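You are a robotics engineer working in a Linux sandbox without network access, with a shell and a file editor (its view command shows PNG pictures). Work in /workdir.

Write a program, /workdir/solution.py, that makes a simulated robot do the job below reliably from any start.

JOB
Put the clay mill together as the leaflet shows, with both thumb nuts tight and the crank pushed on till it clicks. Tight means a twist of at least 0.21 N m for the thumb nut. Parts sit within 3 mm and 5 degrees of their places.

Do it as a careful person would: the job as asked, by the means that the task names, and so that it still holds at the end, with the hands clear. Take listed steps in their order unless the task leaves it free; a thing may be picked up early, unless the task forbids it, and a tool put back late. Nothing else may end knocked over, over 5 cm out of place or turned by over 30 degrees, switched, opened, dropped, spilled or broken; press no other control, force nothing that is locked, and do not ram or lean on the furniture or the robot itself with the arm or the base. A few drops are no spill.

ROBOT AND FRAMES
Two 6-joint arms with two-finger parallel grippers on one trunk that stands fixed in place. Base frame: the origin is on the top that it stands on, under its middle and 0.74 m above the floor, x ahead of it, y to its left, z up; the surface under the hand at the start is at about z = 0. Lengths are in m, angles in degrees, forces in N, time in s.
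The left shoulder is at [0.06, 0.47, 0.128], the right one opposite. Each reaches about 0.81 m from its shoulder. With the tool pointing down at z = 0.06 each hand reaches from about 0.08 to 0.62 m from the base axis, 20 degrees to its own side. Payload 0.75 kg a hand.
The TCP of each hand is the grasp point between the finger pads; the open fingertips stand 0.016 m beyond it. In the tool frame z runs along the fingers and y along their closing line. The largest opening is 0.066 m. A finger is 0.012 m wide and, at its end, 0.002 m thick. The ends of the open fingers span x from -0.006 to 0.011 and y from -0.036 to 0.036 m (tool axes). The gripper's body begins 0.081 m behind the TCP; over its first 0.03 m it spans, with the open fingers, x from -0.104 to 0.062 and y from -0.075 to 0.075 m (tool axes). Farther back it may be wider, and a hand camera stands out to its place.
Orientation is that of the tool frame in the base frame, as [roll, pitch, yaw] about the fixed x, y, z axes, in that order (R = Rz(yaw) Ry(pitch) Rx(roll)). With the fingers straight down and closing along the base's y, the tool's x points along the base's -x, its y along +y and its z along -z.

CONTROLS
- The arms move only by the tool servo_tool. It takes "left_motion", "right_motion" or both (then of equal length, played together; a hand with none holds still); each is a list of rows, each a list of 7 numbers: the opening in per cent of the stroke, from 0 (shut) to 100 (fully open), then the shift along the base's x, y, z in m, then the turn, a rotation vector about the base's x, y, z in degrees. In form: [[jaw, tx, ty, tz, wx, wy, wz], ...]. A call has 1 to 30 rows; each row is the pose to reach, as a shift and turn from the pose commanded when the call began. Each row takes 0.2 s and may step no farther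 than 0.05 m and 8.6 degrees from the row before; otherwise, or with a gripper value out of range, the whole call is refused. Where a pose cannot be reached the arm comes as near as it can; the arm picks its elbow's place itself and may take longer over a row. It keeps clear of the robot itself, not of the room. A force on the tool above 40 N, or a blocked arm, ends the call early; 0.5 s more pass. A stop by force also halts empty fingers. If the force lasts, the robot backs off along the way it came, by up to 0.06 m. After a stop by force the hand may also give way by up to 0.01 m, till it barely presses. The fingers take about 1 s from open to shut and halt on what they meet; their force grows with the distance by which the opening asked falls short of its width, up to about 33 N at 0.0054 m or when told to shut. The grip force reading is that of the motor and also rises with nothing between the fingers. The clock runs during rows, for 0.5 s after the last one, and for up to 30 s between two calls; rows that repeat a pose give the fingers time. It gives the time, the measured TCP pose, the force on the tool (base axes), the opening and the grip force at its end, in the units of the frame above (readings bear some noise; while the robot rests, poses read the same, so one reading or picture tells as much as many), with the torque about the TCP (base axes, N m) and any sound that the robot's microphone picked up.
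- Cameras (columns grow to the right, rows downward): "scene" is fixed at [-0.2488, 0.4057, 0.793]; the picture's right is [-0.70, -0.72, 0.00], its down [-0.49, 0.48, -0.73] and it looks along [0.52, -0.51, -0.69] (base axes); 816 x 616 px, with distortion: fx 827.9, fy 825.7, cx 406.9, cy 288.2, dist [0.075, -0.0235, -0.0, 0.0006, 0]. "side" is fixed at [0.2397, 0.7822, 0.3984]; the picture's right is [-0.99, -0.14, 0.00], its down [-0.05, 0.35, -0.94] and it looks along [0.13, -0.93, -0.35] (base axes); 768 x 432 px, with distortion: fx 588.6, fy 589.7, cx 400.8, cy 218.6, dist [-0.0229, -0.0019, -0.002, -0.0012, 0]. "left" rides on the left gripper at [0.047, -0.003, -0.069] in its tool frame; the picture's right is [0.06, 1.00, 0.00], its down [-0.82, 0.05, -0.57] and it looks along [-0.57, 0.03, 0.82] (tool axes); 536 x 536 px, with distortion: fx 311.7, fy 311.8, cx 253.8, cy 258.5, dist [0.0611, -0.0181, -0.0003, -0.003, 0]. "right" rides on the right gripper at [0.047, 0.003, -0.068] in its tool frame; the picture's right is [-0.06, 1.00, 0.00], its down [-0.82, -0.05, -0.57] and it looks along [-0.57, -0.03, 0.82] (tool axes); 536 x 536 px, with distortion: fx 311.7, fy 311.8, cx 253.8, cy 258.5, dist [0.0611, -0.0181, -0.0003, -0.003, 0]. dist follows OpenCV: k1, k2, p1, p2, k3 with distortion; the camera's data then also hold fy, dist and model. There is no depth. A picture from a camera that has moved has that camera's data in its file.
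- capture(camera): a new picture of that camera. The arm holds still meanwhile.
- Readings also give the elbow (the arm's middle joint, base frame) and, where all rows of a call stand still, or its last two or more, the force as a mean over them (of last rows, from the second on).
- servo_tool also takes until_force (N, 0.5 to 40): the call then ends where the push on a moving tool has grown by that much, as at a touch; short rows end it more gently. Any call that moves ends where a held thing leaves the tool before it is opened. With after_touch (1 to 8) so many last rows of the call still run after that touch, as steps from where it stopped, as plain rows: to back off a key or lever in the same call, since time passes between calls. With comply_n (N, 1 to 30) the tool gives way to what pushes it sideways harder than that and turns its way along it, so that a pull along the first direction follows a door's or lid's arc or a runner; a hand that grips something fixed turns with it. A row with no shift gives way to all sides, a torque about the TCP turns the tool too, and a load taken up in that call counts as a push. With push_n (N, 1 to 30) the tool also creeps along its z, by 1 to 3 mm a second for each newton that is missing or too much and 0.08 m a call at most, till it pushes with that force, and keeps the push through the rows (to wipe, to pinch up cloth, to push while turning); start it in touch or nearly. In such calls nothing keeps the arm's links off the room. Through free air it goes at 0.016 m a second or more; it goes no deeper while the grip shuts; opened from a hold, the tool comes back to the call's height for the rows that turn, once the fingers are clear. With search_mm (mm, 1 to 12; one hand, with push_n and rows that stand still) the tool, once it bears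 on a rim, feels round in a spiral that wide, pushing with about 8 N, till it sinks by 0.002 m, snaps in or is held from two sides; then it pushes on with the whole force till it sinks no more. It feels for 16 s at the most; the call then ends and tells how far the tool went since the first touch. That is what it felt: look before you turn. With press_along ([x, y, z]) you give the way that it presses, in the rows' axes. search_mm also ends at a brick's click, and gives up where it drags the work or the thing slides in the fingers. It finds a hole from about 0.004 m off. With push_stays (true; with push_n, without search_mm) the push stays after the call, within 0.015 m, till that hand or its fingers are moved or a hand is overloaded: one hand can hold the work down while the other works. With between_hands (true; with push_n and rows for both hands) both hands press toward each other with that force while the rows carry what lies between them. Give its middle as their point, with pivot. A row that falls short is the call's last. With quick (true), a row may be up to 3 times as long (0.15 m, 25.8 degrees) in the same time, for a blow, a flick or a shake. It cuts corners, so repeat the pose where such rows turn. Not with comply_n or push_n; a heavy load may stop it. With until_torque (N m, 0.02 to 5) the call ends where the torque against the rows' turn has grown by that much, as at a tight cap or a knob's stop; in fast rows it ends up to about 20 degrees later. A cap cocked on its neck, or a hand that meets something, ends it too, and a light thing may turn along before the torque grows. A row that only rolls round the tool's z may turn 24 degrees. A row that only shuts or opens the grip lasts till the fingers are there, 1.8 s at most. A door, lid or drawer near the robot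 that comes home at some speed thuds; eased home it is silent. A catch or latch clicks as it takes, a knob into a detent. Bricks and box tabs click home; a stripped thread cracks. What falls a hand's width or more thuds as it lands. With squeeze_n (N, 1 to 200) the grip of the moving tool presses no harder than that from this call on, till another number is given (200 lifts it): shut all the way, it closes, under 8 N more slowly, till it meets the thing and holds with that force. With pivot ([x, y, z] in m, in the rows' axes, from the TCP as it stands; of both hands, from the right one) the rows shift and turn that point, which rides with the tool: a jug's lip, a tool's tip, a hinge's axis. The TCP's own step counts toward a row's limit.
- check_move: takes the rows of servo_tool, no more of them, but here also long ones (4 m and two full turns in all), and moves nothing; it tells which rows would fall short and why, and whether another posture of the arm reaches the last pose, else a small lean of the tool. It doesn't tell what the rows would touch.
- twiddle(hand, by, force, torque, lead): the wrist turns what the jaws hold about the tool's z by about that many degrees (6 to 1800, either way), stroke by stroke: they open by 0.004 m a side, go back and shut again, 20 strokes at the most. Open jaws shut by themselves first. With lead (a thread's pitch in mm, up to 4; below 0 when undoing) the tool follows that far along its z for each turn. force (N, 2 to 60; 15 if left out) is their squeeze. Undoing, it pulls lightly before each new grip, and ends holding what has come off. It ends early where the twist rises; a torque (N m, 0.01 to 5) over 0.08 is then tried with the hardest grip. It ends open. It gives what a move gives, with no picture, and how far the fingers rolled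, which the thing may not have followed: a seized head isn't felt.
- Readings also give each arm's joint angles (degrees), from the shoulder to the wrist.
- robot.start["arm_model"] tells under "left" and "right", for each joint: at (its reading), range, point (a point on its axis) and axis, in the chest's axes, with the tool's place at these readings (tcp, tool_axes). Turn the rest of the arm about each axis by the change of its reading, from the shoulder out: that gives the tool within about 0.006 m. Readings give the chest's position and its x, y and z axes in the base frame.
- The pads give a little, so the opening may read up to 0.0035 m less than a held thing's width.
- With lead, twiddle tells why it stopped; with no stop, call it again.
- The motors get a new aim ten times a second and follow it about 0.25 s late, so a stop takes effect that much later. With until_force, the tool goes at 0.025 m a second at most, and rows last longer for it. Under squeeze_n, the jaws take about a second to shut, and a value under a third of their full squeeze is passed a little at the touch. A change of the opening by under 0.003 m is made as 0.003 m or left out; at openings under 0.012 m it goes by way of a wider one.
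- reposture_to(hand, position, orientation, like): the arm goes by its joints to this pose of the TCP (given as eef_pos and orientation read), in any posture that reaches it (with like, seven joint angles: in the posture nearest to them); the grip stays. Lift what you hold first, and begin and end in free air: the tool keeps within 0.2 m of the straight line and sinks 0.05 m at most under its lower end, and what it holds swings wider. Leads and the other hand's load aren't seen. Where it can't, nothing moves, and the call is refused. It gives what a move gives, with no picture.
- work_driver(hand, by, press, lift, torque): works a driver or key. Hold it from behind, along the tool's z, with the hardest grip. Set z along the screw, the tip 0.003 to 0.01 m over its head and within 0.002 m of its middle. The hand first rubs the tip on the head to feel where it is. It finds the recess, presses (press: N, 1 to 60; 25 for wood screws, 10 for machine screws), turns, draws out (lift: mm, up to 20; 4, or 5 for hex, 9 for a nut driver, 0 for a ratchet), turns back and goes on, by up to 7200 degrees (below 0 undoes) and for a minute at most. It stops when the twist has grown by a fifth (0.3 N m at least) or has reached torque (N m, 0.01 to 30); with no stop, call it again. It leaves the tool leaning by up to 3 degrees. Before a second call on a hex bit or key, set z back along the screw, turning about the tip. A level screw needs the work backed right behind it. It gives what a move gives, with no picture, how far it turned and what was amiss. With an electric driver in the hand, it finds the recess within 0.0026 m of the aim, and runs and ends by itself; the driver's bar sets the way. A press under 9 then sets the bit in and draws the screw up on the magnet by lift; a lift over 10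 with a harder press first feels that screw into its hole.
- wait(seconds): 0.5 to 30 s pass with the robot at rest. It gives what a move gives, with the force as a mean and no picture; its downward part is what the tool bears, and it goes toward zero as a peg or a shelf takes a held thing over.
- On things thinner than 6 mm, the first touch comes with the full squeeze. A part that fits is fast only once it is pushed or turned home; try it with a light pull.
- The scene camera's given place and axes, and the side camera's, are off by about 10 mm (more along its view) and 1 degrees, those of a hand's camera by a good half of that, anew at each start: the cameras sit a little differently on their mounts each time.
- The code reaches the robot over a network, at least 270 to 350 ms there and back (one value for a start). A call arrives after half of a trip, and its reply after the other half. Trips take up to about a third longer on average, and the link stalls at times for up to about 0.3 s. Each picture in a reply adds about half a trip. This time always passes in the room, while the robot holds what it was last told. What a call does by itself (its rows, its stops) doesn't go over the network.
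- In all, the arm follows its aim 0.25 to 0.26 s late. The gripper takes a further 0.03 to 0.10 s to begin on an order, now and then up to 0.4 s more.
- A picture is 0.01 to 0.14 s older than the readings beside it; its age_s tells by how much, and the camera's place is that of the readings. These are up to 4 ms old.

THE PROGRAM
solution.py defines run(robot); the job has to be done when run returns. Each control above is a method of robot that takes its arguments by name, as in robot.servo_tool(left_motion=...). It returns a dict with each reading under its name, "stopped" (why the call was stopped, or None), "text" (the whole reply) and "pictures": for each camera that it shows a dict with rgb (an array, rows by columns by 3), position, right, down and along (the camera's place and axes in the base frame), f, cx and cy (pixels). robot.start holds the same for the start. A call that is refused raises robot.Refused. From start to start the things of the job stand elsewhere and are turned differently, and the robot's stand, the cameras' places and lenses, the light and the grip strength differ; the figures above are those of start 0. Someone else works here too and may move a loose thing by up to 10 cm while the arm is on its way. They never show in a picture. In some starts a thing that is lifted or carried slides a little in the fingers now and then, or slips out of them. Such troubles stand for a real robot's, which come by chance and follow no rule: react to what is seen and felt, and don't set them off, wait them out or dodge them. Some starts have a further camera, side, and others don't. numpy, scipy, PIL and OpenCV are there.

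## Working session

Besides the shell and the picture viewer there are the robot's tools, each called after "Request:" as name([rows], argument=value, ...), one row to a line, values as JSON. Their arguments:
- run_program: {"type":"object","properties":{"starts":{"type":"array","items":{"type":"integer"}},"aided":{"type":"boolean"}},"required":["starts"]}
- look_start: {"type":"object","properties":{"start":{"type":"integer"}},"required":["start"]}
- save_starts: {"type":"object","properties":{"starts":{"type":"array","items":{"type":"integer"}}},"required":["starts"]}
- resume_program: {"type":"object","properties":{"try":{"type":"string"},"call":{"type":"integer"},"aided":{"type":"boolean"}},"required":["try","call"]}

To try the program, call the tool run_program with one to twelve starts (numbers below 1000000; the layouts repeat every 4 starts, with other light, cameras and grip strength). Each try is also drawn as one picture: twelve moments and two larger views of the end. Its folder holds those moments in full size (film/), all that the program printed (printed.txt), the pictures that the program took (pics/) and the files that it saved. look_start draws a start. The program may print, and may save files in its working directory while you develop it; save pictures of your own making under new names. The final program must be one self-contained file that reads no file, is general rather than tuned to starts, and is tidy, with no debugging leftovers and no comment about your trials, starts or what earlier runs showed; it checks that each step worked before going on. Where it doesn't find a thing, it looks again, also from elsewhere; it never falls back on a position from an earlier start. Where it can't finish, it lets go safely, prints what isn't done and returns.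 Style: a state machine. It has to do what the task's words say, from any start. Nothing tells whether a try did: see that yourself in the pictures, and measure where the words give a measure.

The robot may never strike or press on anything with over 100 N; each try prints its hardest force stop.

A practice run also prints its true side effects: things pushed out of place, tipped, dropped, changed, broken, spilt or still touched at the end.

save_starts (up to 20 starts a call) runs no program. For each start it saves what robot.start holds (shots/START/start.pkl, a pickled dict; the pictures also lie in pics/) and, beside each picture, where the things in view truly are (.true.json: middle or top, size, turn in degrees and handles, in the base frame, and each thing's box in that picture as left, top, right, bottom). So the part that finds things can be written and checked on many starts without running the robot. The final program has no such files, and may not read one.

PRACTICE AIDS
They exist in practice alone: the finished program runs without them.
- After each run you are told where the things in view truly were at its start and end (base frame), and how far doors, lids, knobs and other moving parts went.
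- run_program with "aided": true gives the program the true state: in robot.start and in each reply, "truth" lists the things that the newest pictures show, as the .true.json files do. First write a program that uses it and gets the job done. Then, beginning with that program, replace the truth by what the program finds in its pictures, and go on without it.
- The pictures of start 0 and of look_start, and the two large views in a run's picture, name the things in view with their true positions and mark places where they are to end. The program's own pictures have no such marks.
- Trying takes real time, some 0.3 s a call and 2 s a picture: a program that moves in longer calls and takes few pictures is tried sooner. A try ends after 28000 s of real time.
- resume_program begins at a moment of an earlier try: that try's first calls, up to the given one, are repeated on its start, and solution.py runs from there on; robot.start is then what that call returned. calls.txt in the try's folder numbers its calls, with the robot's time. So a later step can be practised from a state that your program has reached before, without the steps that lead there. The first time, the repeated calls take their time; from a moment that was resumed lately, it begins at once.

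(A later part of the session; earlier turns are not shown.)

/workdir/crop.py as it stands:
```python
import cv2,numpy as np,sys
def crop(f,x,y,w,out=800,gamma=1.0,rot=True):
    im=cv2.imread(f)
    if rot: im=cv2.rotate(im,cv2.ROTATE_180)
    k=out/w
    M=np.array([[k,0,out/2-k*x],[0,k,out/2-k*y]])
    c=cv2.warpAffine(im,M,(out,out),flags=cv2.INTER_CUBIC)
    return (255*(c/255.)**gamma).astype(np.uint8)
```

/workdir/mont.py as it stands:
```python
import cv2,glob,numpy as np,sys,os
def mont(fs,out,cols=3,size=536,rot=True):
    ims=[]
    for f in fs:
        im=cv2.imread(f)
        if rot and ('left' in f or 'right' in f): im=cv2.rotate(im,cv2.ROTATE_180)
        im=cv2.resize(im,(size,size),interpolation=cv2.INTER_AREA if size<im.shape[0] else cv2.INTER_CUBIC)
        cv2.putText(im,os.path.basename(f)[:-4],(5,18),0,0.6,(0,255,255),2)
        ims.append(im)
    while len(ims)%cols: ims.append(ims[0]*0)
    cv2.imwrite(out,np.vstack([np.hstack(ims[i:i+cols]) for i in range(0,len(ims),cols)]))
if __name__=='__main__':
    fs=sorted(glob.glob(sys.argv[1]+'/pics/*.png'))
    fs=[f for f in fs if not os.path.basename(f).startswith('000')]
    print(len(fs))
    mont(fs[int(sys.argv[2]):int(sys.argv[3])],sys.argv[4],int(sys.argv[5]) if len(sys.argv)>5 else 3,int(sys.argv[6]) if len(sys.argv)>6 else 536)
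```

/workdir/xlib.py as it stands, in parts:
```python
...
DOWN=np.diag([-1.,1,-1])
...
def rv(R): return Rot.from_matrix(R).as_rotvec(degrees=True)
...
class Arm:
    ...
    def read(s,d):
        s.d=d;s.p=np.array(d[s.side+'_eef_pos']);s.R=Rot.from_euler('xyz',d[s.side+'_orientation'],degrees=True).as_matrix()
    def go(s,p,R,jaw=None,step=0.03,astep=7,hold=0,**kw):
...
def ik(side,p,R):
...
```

View /workdir/v/a.png

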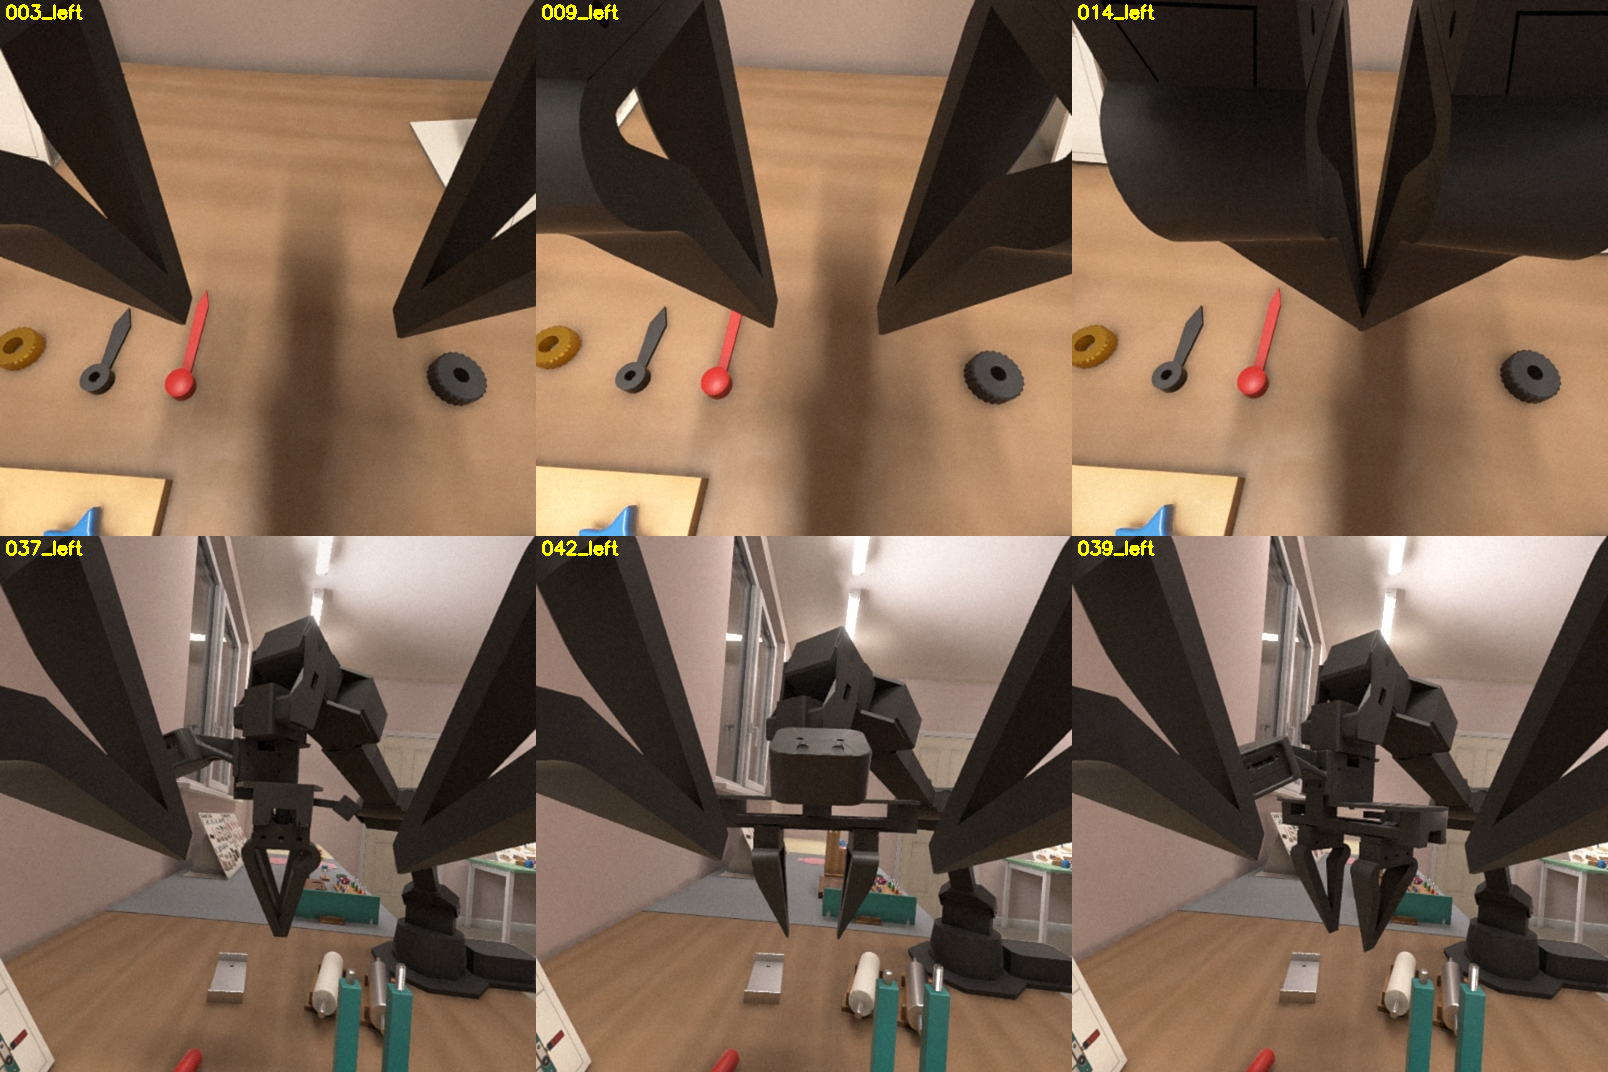

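```bash
cd /workdir && export OPENBLAS_NUM_THREADS=1 && python3 -c "
import pickle,numpy as np
from xlib import *
L=pickle.load(open('runs/006_start1/log.pkl','rb'))
print(L[0][2]['arm_model'])
print(L[0][2].keys())
n=0
for i,(name,kw,d,fn) in enumerate(L):
    if name=='servo_tool' and i>56 and i<130:
        p=np.array(d['right_eef_pos']);R=Rot.from_euler('xyz',d['right_orientation'],degrees=True).as_matrix()
        print(i,d['time'],np.array(kw['right_motion'][-1][1:4])*1000,p*1000,ik('right',p,R).round(2),d['right_contact_force'])
print(L[60][2]['text'])
"; python3 -c "
from mont import *
import cv2,numpy as np
ims=[cv2.resize(cv2.imread(f'shots/{i}/pics/000_scene.png'),(408,308),interpolation=cv2.INTER_AREA) for i in range(8)]
im2=[cv2.resize(cv2.rotate(cv2.imread(f'shots/{i}/pics/000_left.png'),1),(408,408),interpolation=cv2.INTER_AREA) for i in range(8)]
cv2.imwrite('v/a.png',np.vstack([np.hstack(ims[:4]),np.hstack(im2[:4]),np.hstack(ims[4:]),np.hstack(im2[4:])]))"
```

```text
{'left': {'at': [36.78, -6.73, 0.0, 77.65, -0.09, 109.86, 36.69], 'range': [[-175.0, 175.0], [-104.0, 70.0], [0.0, 0.0], [2.0, 178.0], [-175.0, 175.0], [-105.0, 126.0], [-175.0, 175.0]], 'point': [[0.06, 0.47, -0.048], [0.06, 0.47, 0.0], [0.06, 0.47, 0.0], [0.0792, 0.4556, 0.3049], [0.2306, 0.3425, 0.3703], [0.3063, 0.2859, 0.403], [0.3053, 0.2869, 0.2983]], 'axis': [[0.0, 0.0, -1.0], [0.5987, 0.801, 0.0], [0.0, 0.0, 0.0], [0.5987, 0.801, 0.0], [-0.757, 0.5658, -0.3269], [0.5983, 0.8013, 0.0015], [0.0099, -0.0092, 0.9999]], 'slides': [False, False, False, False, False, False, False], 'tcp': [0.3044, 0.2878, 0.2033], 'tool_axes': [[-1.0, 0.0002, 0.0091], [0.0003, 1.0, 0.0092], [-0.0091, 0.0092, -0.9999]]}, 'right': {'at': [0.15, -19.1, 0.0, 90.85, -0.13, 108.9, 0.01], 'range': [[-175.0, 175.0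], [-104.0, 70.0], [0.0, 0.0], [2.0, 178.0], [-175.0, 175.0], [-105.0, 126.0], [-175.0, 175.0]], 'point': [[0.06, -0.47, -0.048], [0.06, -0.47, 0.0], [0.06, -0.47, 0.0], [0.0181, -0.4701, 0.303], [0.208, -0.4696, 0.3656], [0.303, -0.4693, 0.397], [0.3018, -0.4696, 0.2922]], 'axis': [[0.0, 0.0, 1.0], [-0.0027, 1.0, 0.0], [0.0, 0.0, 0.0], [-0.0027, 1.0, 0.0], [0.9497, 0.0026, 0.3132], [-0.002, 1.0, -0.0022], [-0.0113, -0.0022, -0.9999]], 'slides': [False, False, False, False, False, False, False], 'tcp': [0.3008, -0.4698, 0.1972], 'tool_axes': [[-0.9999, -0.001, 0.0105], [-0.001, 1.0, -0.0022], [-0.0105, -0.0022, -0.9999]]}}
dict_keys(['stopped', 'text', 'time', 'left_eef_pos', 'left_orientation', 'left_contact_force', 'left_wrist_torque', 'left_gripper_width', 'left_gripper_force', 'left_joint angles', 'left_elbow', 'right_eef_pos', 'right_orientation', 'right_contact_force', 'right_wrist_torque', 'right_gripper_width', 'right_gripper_force', 'right_joint angles', 'right_elbow', 'chest position', 'chest axes', 'arm_model'])
57 84.5 [1. 0. 0.] [271.  -92.8 200.4] [60.81 16.3  73.58 -0.07 92.71 60.88] [-0.1, 0.6, 0.0]
59 86.2 [1. 0. 0.] [271.9 -93.4 200.4] [60.65 16.22 73.69 -0.03 92.59 60.72] [-0.8, -0.4, -1.3]
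61 88.0 [-0.5  0.   0. ] [272.  -93.3 200.7] [60.64 16.25 73.6  -0.03 92.66 60.72] [0.1, 0.3, -0.7]
63 89.6 [-0.5  0.   0. ] [272.4 -93.1 201.1] [60.63 16.23 73.55 -0.07 92.59 60.71] [0.0, 0.1, -1.4]
65 91.4 [-1.  0.  0.] [272.5 -93.1 201.3] [60.62 16.24 73.49 -0.07 92.64 60.69] [0.4, -0.4, -1.2]
67 93.1 [-1.  0.  0.] [272.5 -93.  201.5] [60.62 16.26 73.43 -0.07 92.68 60.7 ] [2.1, 3.2, 1.1]
69 94.8 [-1.  0.  0.] [272.1 -92.9 201.5] [60.67 16.24 73.46 -0.06 92.67 60.85] [2.9, 5.0, 1.6]
71 96.5 [-1.  0.  0.] [270.2 -92.6 200.3] [60.89 16.19 73.75 -0.01 92.56 61.07] [4.0, 4.7, 2.2]
73 98.3 [-1.  0.  0.] [270.  -92.7 200.4] [60.91 16.16 73.79 -0.02 92.56 60.98] [2.8, 4.4, 1.7]
75 99.9 [-2.  0.  0.] [267.8 -92.4 198.8] [61.18 16.15 74.11 -0.01 92.47 61.35] [3.4, 6.1, 2.5]
77 101.7 [-2.  0.  0.] [266.1 -92.4 198. ] [61.4  16.04 74.42 -0.05 92.35 61.57] [3.1, 5.3, 2.3]
79 103.4 [3. 0. 0.] [266.1 -92.5 198.2] [61.37 15.96 74.5  -0.   92.26 61.44] [1.2, 1.6, -0.7]
81 105.1 [0.  0.5 0. ] [266.1 -92.5 198.5] [61.37 15.96 74.45 -0.   92.32 61.44] [0.8, 2.8, 0.1]
83 106.8 [0.  0.5 0. ] [266.5 -91.9 199.7] [61.36 15.95 74.23  0.   92.33 61.43] [-1.1, -2.2, -2.7]
85 108.4 [0.  0.5 0. ] [266.5 -91.8 200.1] [61.36 15.97 74.13  0.   92.41 61.44] [-1.5, -1.1, -3.2]
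87 110.1 [0. 1. 0.] [267.  -91.  202.1] [61.37 15.9  73.83 -0.03 92.41 61.45] [-1.5, -3.0, -2.3]
89 111.9 [0. 1. 0.] [266.3 -90.4 204.2] [61.53 15.91 73.42 -0.11 92.77 61.61] [-2.4, -4.8, -3.0]
91 113.6 [0. 1. 0.] [266.5 -90.1 205.6] [61.54 15.89 73.17 -0.15 92.9  61.63] [-2.7, -4.8, -1.7]
93 115.2 [0. 1. 0.] [266.9 -88.9 205.5] [61.57 16.16 72.81 -0.15 93.   61.65] [-3.1, -6.2, -2.5]
95 116.9 [ 0.  -0.5  0. ] [266.9 -88.7 205.7] [61.58 16.19 72.71 -0.15 93.06 61.67] [-2.3, -5.5, -2.6]
97 118.7 [ 0.  -0.5  0. ] [267.  -88.6 205.7] [61.58 16.22 72.67 -0.15 93.07 61.66] [-1.3, -2.7, -0.4]
99 120.3 [ 0. -1.  0.] [266.9 -88.6 205.7] [61.59 16.21 72.68 -0.15 93.07 61.67] [0.6, 0.8, 1.2]
101 122.1 [ 0. -1.  0.] [266.9 -88.7 205.5] [61.61 16.26 72.66 -0.2  93.14 61.68] [1.9, 1.2, 1.8]
103 123.8 [ 0. -1.  0.] [266.3 -89.8 203.7] [61.59 16.25 73.02 -0.16 93.14 61.67] [1.7, 4.4, 2.7]
105 125.5 [ 0. -1.  0.] [266.  -91.  201.7] [61.56 16.16 73.55 -0.18 92.93 61.53] [2.0, 4.6, 1.8]
107 127.2 [ 0. -1.  0.] [266.1 -91.2 201.7] [61.53 16.13 73.59 -0.18 92.92 61.5 ] [1.7, 4.6, 0.9]
109 128.9 [ 0. -2.  0.] [265.9 -92.9 198.5] [61.45 16.12 74.22 -0.19 92.74 61.52] [2.8, 6.2, 1.9]
111 130.7 [ 0. -2.  0.] [265.7 -95.2 198.5] [61.33 15.68 74.87 -0.2  92.53 61.4 ] [3.5, 6.9, 1.2]
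113 132.3 [0. 3. 0.] [265.9 -95.1 198.8] [61.32 15.72 74.76 -0.2  92.6  61.38] [0.1, -1.2, -1.7]
115 134.0 [0.  0.  0.5] [265.9 -94.6 200.1] [61.34 15.65 74.61 -0.19 92.6  61.41] [0.1, -1.3, -2.5]
117 135.6 [0.  0.  0.5] [266.  -94.5 200.5] [61.32 15.61 74.58 -0.14 92.58 61.39] [-1.1, -1.2, -2.0]
119 137.3 [0.  0.  0.5] [266.1 -94.5 201.6] [61.35 15.58 74.41 -0.23 92.73 61.42] [-0.9, -2.8, -2.3]
121 139.1 [0. 0. 1.] [266.2 -94.4 202.1] [61.34 15.61 74.27 -0.23 92.84 61.41] [-0.6, -2.8, -2.7]
123 140.8 [0. 0. 1.] [266.4 -94.4 203.9] [61.3  15.57 73.98 -0.18 93.08 61.37] [-1.5, -1.5, -1.8]
125 142.5 [0. 0. 1.] [266.5 -94.3 205.3] [61.33 15.57 73.72 -0.27 93.3  61.4 ] [-1.7, -3.7, -3.1]
127 144.2 [0. 0. 1.] [266.4 -94.2 206.8] [61.33 15.52 73.51 -0.22 93.48 61.4 ] [-0.9, -2.3, -2.5]
129 145.9 [ 0.   0.  -0.5] [266.4 -94.1 207.1] [61.33 15.54 73.42 -0.22 93.54 61.4 ] [-1.1, -2.2, -2.4]
taken
```

View /workdir/v/a.png

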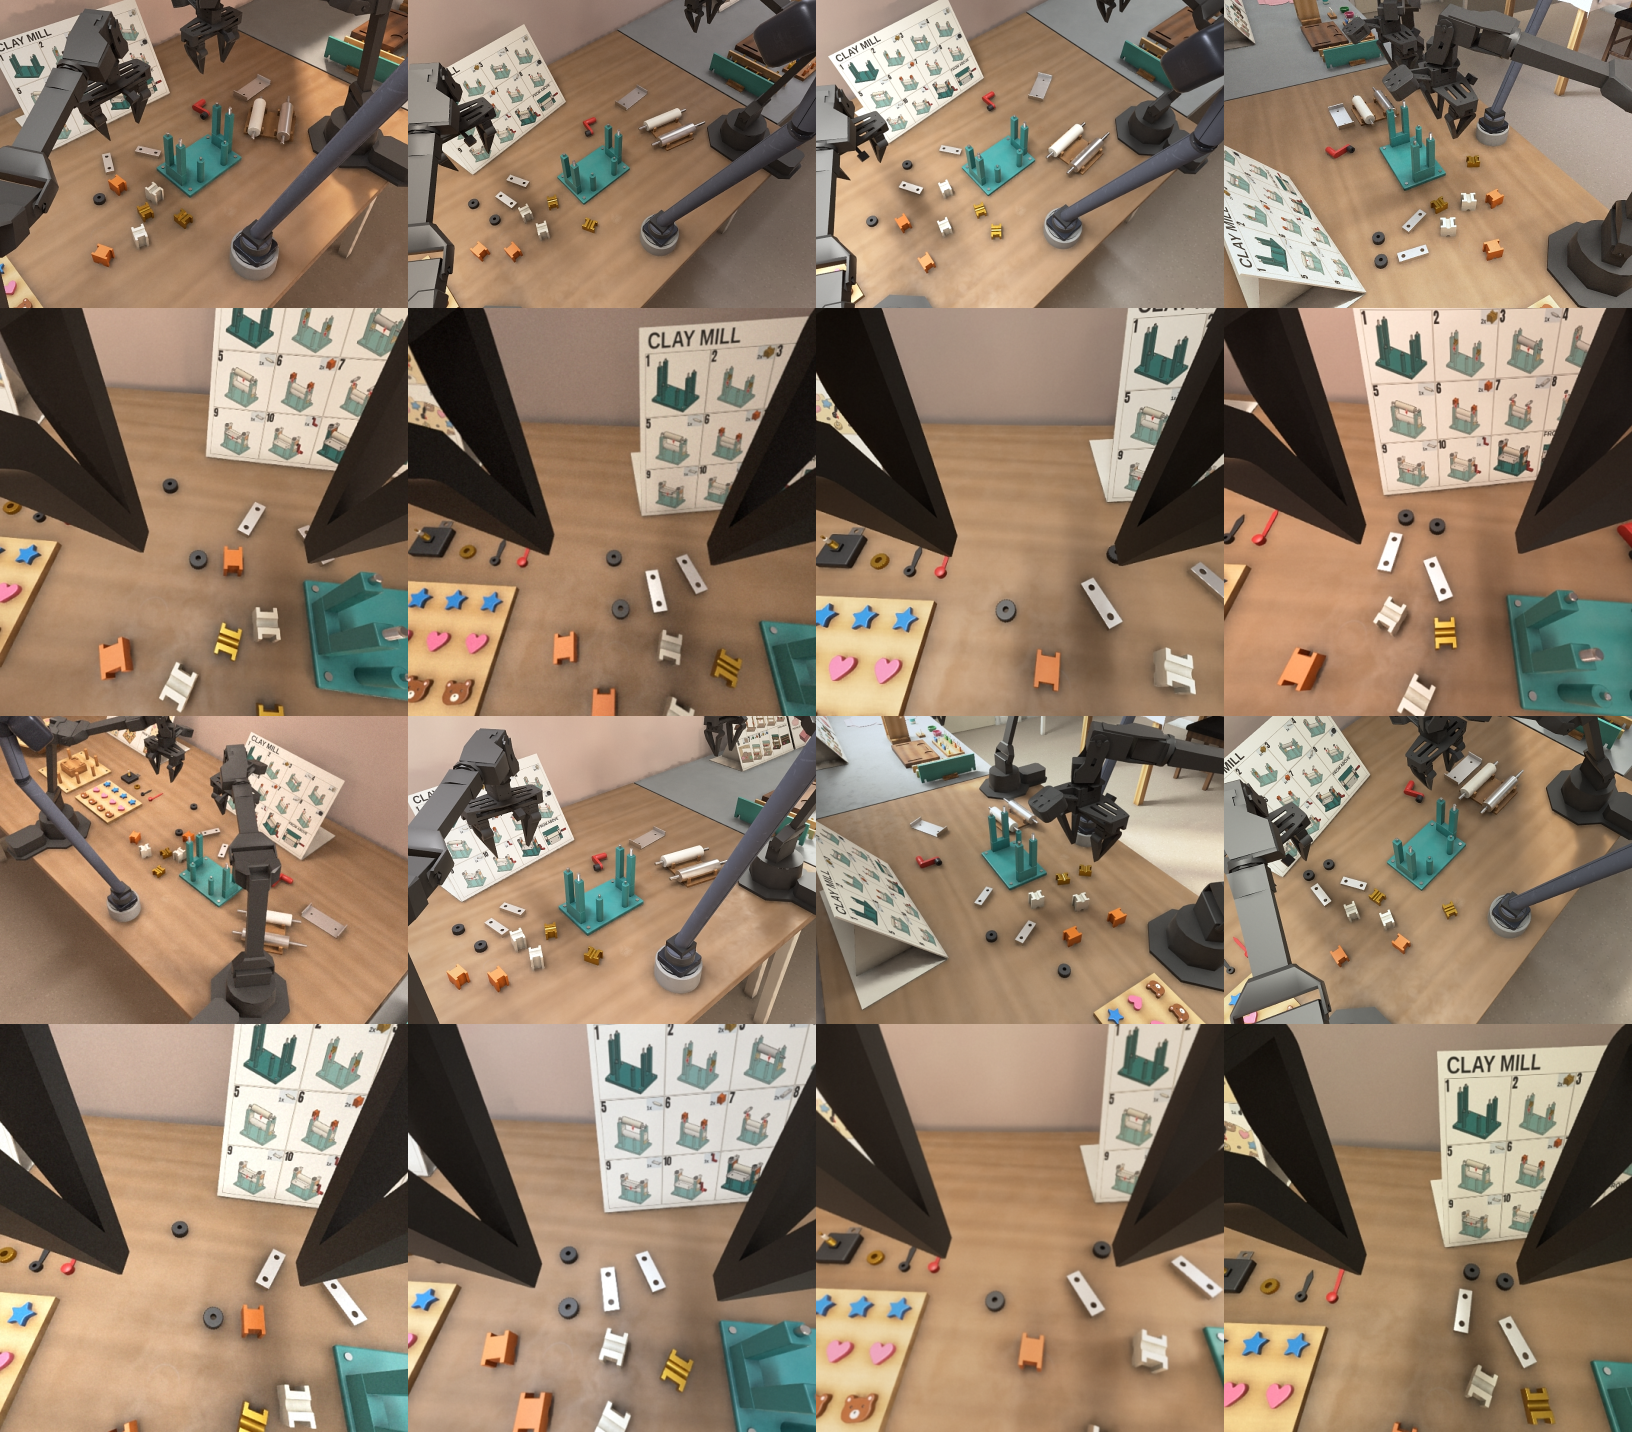

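```bash
cd /workdir && cat > ex4.py <<'E'
def run(robot):
    rng=np.random.default_rng(0)
    P={'left':np.array([0.28,0.10,0.22]),'right':np.array([0.28,-0.12,0.22])}
    A={s:Arm(robot,s) for s in P}
    for s in P: A[s].go(P[s],DOWN,45,hold=5)
    cur={s:np.zeros(6) for s in P}
    log=[]
    def call(rows,tag):
        kw={}
        for s in P:
            r=np.array(rows[s])-cur[s]; cur[s]=np.array(rows[s][-1]).copy()
            kw[s+'_motion']=[[45.,*map(float,x[:3]/1000),*map(float,x[3:])] for x in r]
        d=robot.servo_tool(**kw);rec(d,tag)
    def rec(d,tag):
        for s in P:
            A[s].read(d)
            log.append((tag,s,d['time'],cur[s].copy(),np.r_[(A[s].p-P[s])*1000,rv(A[s].R@DOWN.T)],d[s+'_contact_force'],d[s+'_wrist_torque']))
    def dither(t,amp,n,ang,mode):
        rows=[]
        for k in range(n):
            a=(1-k/n)
            if mode==0:
                v=np.array([1,0,1,0,0,0]) if (k//2)%2 else np.array([0,1,-1,0,0,0]);v=v*(-1)**k
            elif mode==1:
                v=np.array([np.cos(k*np.pi/2),np.sin(k*np.pi/2),0,0,0,0])
            elif mode==2:
                v=np.array([np.cos(k*np.pi/2),np.sin(k*np.pi/2),(-1)**k*0.7,0,0,0])
            elif mode==3:
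                v=np.array([np.cos(k*np.pi/3),np.sin(k*np.pi/3),np.cos(k*np.pi/2),0,0,0])
            w=np.array([0,0,0,np.sin(k*np.pi/2),np.cos(k*np.pi/2),np.sin(k*np.pi/2+.8)])
            rows.append(t+a*amp*v+a*ang*w)
        return rows+[t]*2
    for k in range(4):
        t={s:np.r_[rng.uniform(-6,6,3),0,0,0] for s in P}
        call({s:[t[s]] for s in P},'step')
        for w in (0.5,0.5,1,2,4,8,16): rec(robot.wait(seconds=w),'wait%g'%w)
    for amp,n,ang,mode in ((4,28,0,0),(4,28,0,1),(4,28,0,2),(4,28,0,3),(4,28,1,2),(2.5,16,0.6,2),(7,28,1,2)):
        for k in range(6):
            t={s:np.r_[rng.uniform(-3,3,3),0,0,0] for s in P}
            tag='d%g_%d_%g_%d'%(amp,n,ang,mode)
            call({s:dither(t[s],amp,n,ang,mode) for s in P},tag)
            rec(robot.wait(seconds=2),tag+'w')
    pickle.dump(log,open('log.pkl','wb'))
E
cat xlib.py ex4.py > solution.py
```

```text
(no output)
```

Request:
run_program(starts=[1], aided=true)

```text
start 1: the program ran to its end; ended at 554 s after 118 calls; force stops 0; side effects: none; picture: runs/007_start1/film.png
truly, at the start (base frame, m): brass bearing middle [0.15, 0.116, 0.011], turned -64.0 degrees; middle bearing middle [0.221, 0.222, 0.019], turned -113.0 degrees; top bearing middle [0.286, 0.373, 0.016], turned -80.0 degrees; bridge bar middle [0.412, 0.182, 0.006], turned -65.0 degrees; brass bearing middle [0.279, 0.148, 0.011], turned -116.0 degrees; middle bearing middle [0.296, 0.226, 0.019], turned -101.0 degrees; top bearing middle [0.226, 0.311, 0.016], turned -86.0 degrees; bridge bar middle [0.379, 0.242, 0.006], turned -78.0 degrees; drive roller middle [0.199, -0.317, 0.026], turned -14.0 degrees; top roller middle [0.281, -0.327, 0.026], turned 166.0 degrees; feed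 guide middle [0.447, -0.34, 0.009], turned -85.0 degrees; thumb nut middle [0.345, 0.298, 0.007], turned -67.0 degrees; thumb nut middle [0.432, 0.317, 0.007], turned -96.0 degrees; crank middle [0.436, -0.129, 0.01], turned -12.0 degrees; roller rest middle [0.241, -0.317, 0.014], turned -104.0 degrees; header sign middle [0.225, -0.695, 0.044], turned 0.0 degrees
truly, at the end (base frame, m): brass bearing middle [0.15, 0.116, 0.011], turned -64.0 degrees; middle bearing middle [0.221, 0.222, 0.019], turned -113.0 degrees; top bearing middle [0.286, 0.373, 0.016], turned -80.0 degrees; bridge bar middle [0.412, 0.182, 0.006], turned -65.0 degrees; brass bearing middle [0.279, 0.148, 0.011], turned -116.0 degrees; middle bearing middle [0.296, 0.226, 0.019], turned -101.0 degrees; top bearing middle [0.226, 0.311, 0.016], turned -86.0 degrees; bridge bar middle [0.379, 0.242, 0.006], turned -78.0 degrees; drive roller middle [0.199, -0.317, 0.026], turned -14.0 degrees; top roller middle [0.281, -0.327, 0.026], turned 166.0 degrees; feed guide middle [0.447, -0.34, 0.009], turned -85.0 degrees; thumb nut middle [0.345, 0.298, 0.007], turned -67.0 degrees; thumb nut middle [0.432, 0.317, 0.007], turned -96.0 degrees; crank middle [0.436, -0.129, 0.01], turned -12.0 degrees; roller rest middle [0.241, -0.317, 0.014], turned -104.0 degrees; leaflet middle [0.659, 0.077, 0.133], turned -81.0 degrees
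left t 3.3 cmd [0.28 0.1  0.22] err [-2.5  3.7 -1.6] [ 0.6001 -0.0995  0.1005] F [-3.2, 4.3, -1.7] w 0.03 None []
right t 7.7 cmd [ 0.28 -0.12  0.22] err [-1.7 -3.1 -3.3] [-1.0998  0.201  -0.0981] F [-2.5, -4.1, -1.1] w 0.03 None []
```

```bash
cd /workdir && export OPENBLAS_NUM_THREADS=1 && python3 -c "
import pickle,numpy as np
np.set_printoptions(precision=2,suppress=True,linewidth=200)
L=pickle.load(open('runs/007_start1/log.pkl','rb'))
for side in ('right',):
  for tag,s,t,c,m,F,T in L[:48]:
    if s==side: print(tag,t,c[:3],m-c,F)
tags=[]
for l in L:
    if l[0][0]=='d' and l[0] not in tags: tags.append(l[0])
for side in ('left','right'):
  for tg in tags:
    e=np.array([l[4]-l[3] for l in L if l[0]==tg and l[1]==side]);print(side,tg,e.mean(0),e.std(0))
"
```

```text
step 8.7 [-5.8   3.76  4.95] [ 0.1  -2.16 -3.45 -0.7  -0.1  -0.1 ] [-3.2, -5.1, -2.0]
wait0.5 10.1 [-5.8   3.76  4.95] [ 0.2  -1.96 -3.25 -0.7  -0.1  -0.2 ] [-2.6, -5.1, -1.3]
wait0.5 11.4 [-5.8   3.76  4.95] [ 0.2  -1.86 -3.15 -0.7  -0.1  -0.1 ] [-2.5, -3.9, -3.0]
wait1 13.2 [-5.8   3.76  4.95] [ 0.3  -1.76 -3.05 -0.7  -0.1  -0.1 ] [-2.0, -3.3, -2.3]
wait2 16.0 [-5.8   3.76  4.95] [ 0.1  -1.76 -3.05 -0.7  -0.1  -0.1 ] [-2.2, -3.4, -1.7]
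wait4 20.9 [-5.8   3.76  4.95] [ 0.2  -1.56 -2.95 -0.7  -0.1  -0.1 ] [-1.3, -2.2, -0.7]
wait8 29.7 [-5.8   3.76  4.95] [ 0.2  -1.26 -3.05 -0.8  -0.1  -0.1 ] [-0.5, -2.3, -0.8]
wait16 46.6 [-5.8   3.76  4.95] [ 0.4  -0.96 -3.55 -0.9  -0.1  -0.1 ] [0.3, 0.0, 0.6]
step 47.6 [ 5.22  3.79 -5.97] [-1.32 -0.39  1.17 -0.5  -0.3  -0.2 ] [0.3, 1.2, 1.3]
wait0.5 48.9 [ 5.22  3.79 -5.97] [-1.22 -0.39  0.87 -0.5  -0.3  -0.2 ] [0.7, 0.5, 2.0]
wait0.5 50.3 [ 5.22  3.79 -5.97] [-1.22 -0.39  0.57 -0.5  -0.3  -0.2 ] [-0.9, 0.5, 2.3]
wait1 52.1 [ 5.22  3.79 -5.97] [-1.22 -0.49  0.17 -0.6  -0.3  -0.2 ] [0.2, 0.7, 0.5]
wait2 54.9 [ 5.22  3.79 -5.97] [-1.02 -0.39 -0.23 -0.6  -0.2  -0.2 ] [0.1, -0.3, 1.5]
wait4 59.7 [ 5.22  3.79 -5.97] [-0.92 -0.49 -1.13 -0.7  -0.2  -0.2 ] [0.1, 0.0, -0.1]
wait8 68.5 [ 5.22  3.79 -5.97] [-0.92 -0.39 -1.73 -0.8  -0.1  -0.2 ] [0.1, -0.3, 0.2]
wait16 85.3 [ 5.22  3.79 -5.97] [-0.72 -0.59 -2.73 -0.9  -0.1  -0.2 ] [0.0, -0.3, 0.3]
step 86.4 [-3.89  4.36  0.5 ] [ 1.69  1.04 -9.1  -1.4   0.2  -0.1 ] [1.3, 1.2, -0.7]
wait0.5 87.7 [-3.89  4.36  0.5 ] [ 1.59  0.94 -8.8  -1.4   0.2  -0.2 ] [1.0, 1.4, -0.5]
wait0.5 89.0 [-3.89  4.36  0.5 ] [ 1.49  0.84 -8.6  -1.4   0.2  -0.2 ] [1.8, 1.4, -1.5]
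wait1 90.8 [-3.89  4.36  0.5 ] [ 1.49  0.74 -8.2  -1.3   0.2  -0.2 ] [0.1, 0.7, -2.0]
wait2 93.6 [-3.89  4.36  0.5 ] [ 1.39  0.74 -7.7  -1.3   0.2  -0.2 ] [0.7, 0.9, -0.5]
wait4 98.4 [-3.89  4.36  0.5 ] [ 1.09  0.84 -7.2  -1.3   0.1  -0.1 ] [1.1, 1.8, -0.4]
wait8 107.2 [-3.89  4.36  0.5 ] [ 0.69  0.54 -6.3  -1.2   0.1  -0.1 ] [0.7, 1.0, -0.1]
wait16 124.1 [-3.89  4.36  0.5 ] [ 0.39  0.54 -5.5  -1.1   0.   -0.1 ] [1.4, 0.1, 0.2]
left d4_28_0_0 [-0.65  0.38 -4.98  0.62  0.02  0.17] [0.26 0.34 1.11 0.11 0.07 0.05]
left d4_28_0_0w [-0.65  0.42 -4.71  0.58  0.03  0.17] [0.23 0.23 0.91 0.09 0.05 0.05]
left d4_28_0_1 [-0.67  0.48 -5.41  0.65  0.03  0.13] [0.39 0.4  0.94 0.11 0.05 0.05]
left d4_28_0_1w [-0.67  0.46 -5.26  0.63  0.02  0.13] [0.33 0.32 0.97 0.12 0.07 0.05]
left d4_28_0_2 [-0.91  0.27 -4.59  0.57 -0.02  0.12] [0.31 0.32 1.04 0.15 0.09 0.04]
left d4_28_0_2w [-0.96  0.34 -4.59  0.53  0.    0.12] [0.31 0.29 1.02 0.12 0.08 0.04]
left d4_28_0_3 [-0.77  0.29 -4.29  0.55  0.    0.12] [0.2  0.33 0.58 0.1  0.06 0.04]
left d4_28_0_3w [-0.82  0.31 -4.25  0.55 -0.02  0.12] [0.22 0.35 0.66 0.1  0.07 0.04]
left d4_28_1_2 [-0.8   0.37 -5.17  0.68  0.02  0.07] [0.32 0.3  1.62 0.12 0.11 0.11]
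left d4_28_1_2w [-0.77  0.34 -4.95  0.68  0.02  0.07] [0.27 0.32 1.41 0.12 0.11 0.11]
left d2.5_16_0.6_2 [-0.77  0.32 -5.76  0.82  0.05 -0.02] [0.37 0.55 1.76 0.13 0.17 0.09]
left d2.5_16_0.6_2w [-0.74  0.3  -5.5   0.78  0.05 -0.02] [0.33 0.5  1.68 0.13 0.17 0.09]
left d7_28_1_2 [-0.48  0.45 -5.03  0.7  -0.02  0.02] [0.2  0.27 0.74 0.1  0.07 0.07]
left d7_28_1_2w [-0.56  0.47 -4.98  0.68 -0.05  0.02] [0.21 0.23 0.7  0.09 0.08 0.07]
right d4_28_0_0 [-0.65  0.12 -5.3  -1.2   0.1  -0.15] [0.2  0.28 1.29 0.13 0.08 0.05]
right d4_28_0_0w [-0.65  0.07 -5.2  -1.2   0.08 -0.15] [0.16 0.3  1.19 0.13 0.07 0.05]
right d4_28_0_1 [-0.47 -0.04 -4.73 -1.13  0.07 -0.17] [0.15 0.15 0.45 0.05 0.05 0.05]
right d4_28_0_1w [-0.45 -0.07 -4.65 -1.12  0.05 -0.17] [0.13 0.21 0.4  0.04 0.05 0.05]
right d4_28_0_2 [-0.31  0.06 -5.83 -1.25  0.14 -0.17] [0.16 0.22 0.74 0.08 0.07 0.05]
right d4_28_0_2w [-0.31  0.07 -5.73 -1.25  0.1  -0.15] [0.16 0.28 0.68 0.08 0.06 0.05]
right d4_28_0_3 [-0.3   0.21 -6.05 -1.28  0.15 -0.13] [0.21 0.3  0.53 0.04 0.05 0.05]
right d4_28_0_3w [-0.33  0.21 -5.81 -1.28  0.15 -0.13] [0.23 0.31 0.45 0.04 0.05 0.05]
right d4_28_1_2 [-0.68  0.27 -5.54 -1.17  0.05 -0.12] [0.41 0.2  1.01 0.16 0.05 0.12]
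right d4_28_1_2w [-0.66  0.3  -5.24 -1.13  0.02 -0.12] [0.37 0.2  1.14 0.15 0.07 0.12]
right d2.5_16_0.6_2 [-0.5   0.25 -5.86 -1.18  0.05 -0.03] [0.19 0.4  1.29 0.19 0.1  0.12]
right d2.5_16_0.6_2w [-0.52  0.24 -5.71 -1.13  0.05 -0.03] [0.21 0.27 1.21 0.16 0.1  0.12]
right d7_28_1_2 [-0.54  0.04 -5.21 -1.12 -0.02 -0.08] [0.24 0.33 1.16 0.11 0.09 0.15]
right d7_28_1_2w [-0.46  0.12 -4.94 -1.12 -0.02 -0.08] [0.26 0.32 1.15 0.11 0.09 0.15]
```

```bash
cd /workdir && export OPENBLAS_NUM_THREADS=1 && python3 -c "
from crop import *
r='runs/006_start1/pics/'
a=crop(r+'009_left.png',268,268,536,800,0.5)
b=crop(r+'011_left.png',268,268,536,800,0.5)
c=crop(r+'037_left.png',268,290,250,800,0.5)
d=crop(r+'042_left.png',282,290,250,800,0.5)
cv2.imwrite('v/a.png',np.vstack([np.hstack([a,b]),np.hstack([c,d])]))
import pickle
L=pickle.load(open('runs/006_start1/log.pkl','rb'))
for name,kw,d,fn in L[:56]:
    if fn: print(fn,d['left_gripper_width'],d['right_gripper_width'],d['right_eef_pos'],d['right_orientation'])
"
```

```text
Traceback (most recent call last):
  File "<string>", line 12, in <module>
    if fn: print(fn,d['left_gripper_width'],d['right_gripper_width'],d['right_eef_pos'],d['right_orientation'])
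                    ~^^^^^^^^^^^^^^^^^^^^^^
KeyError: 'left_gripper_width'
```

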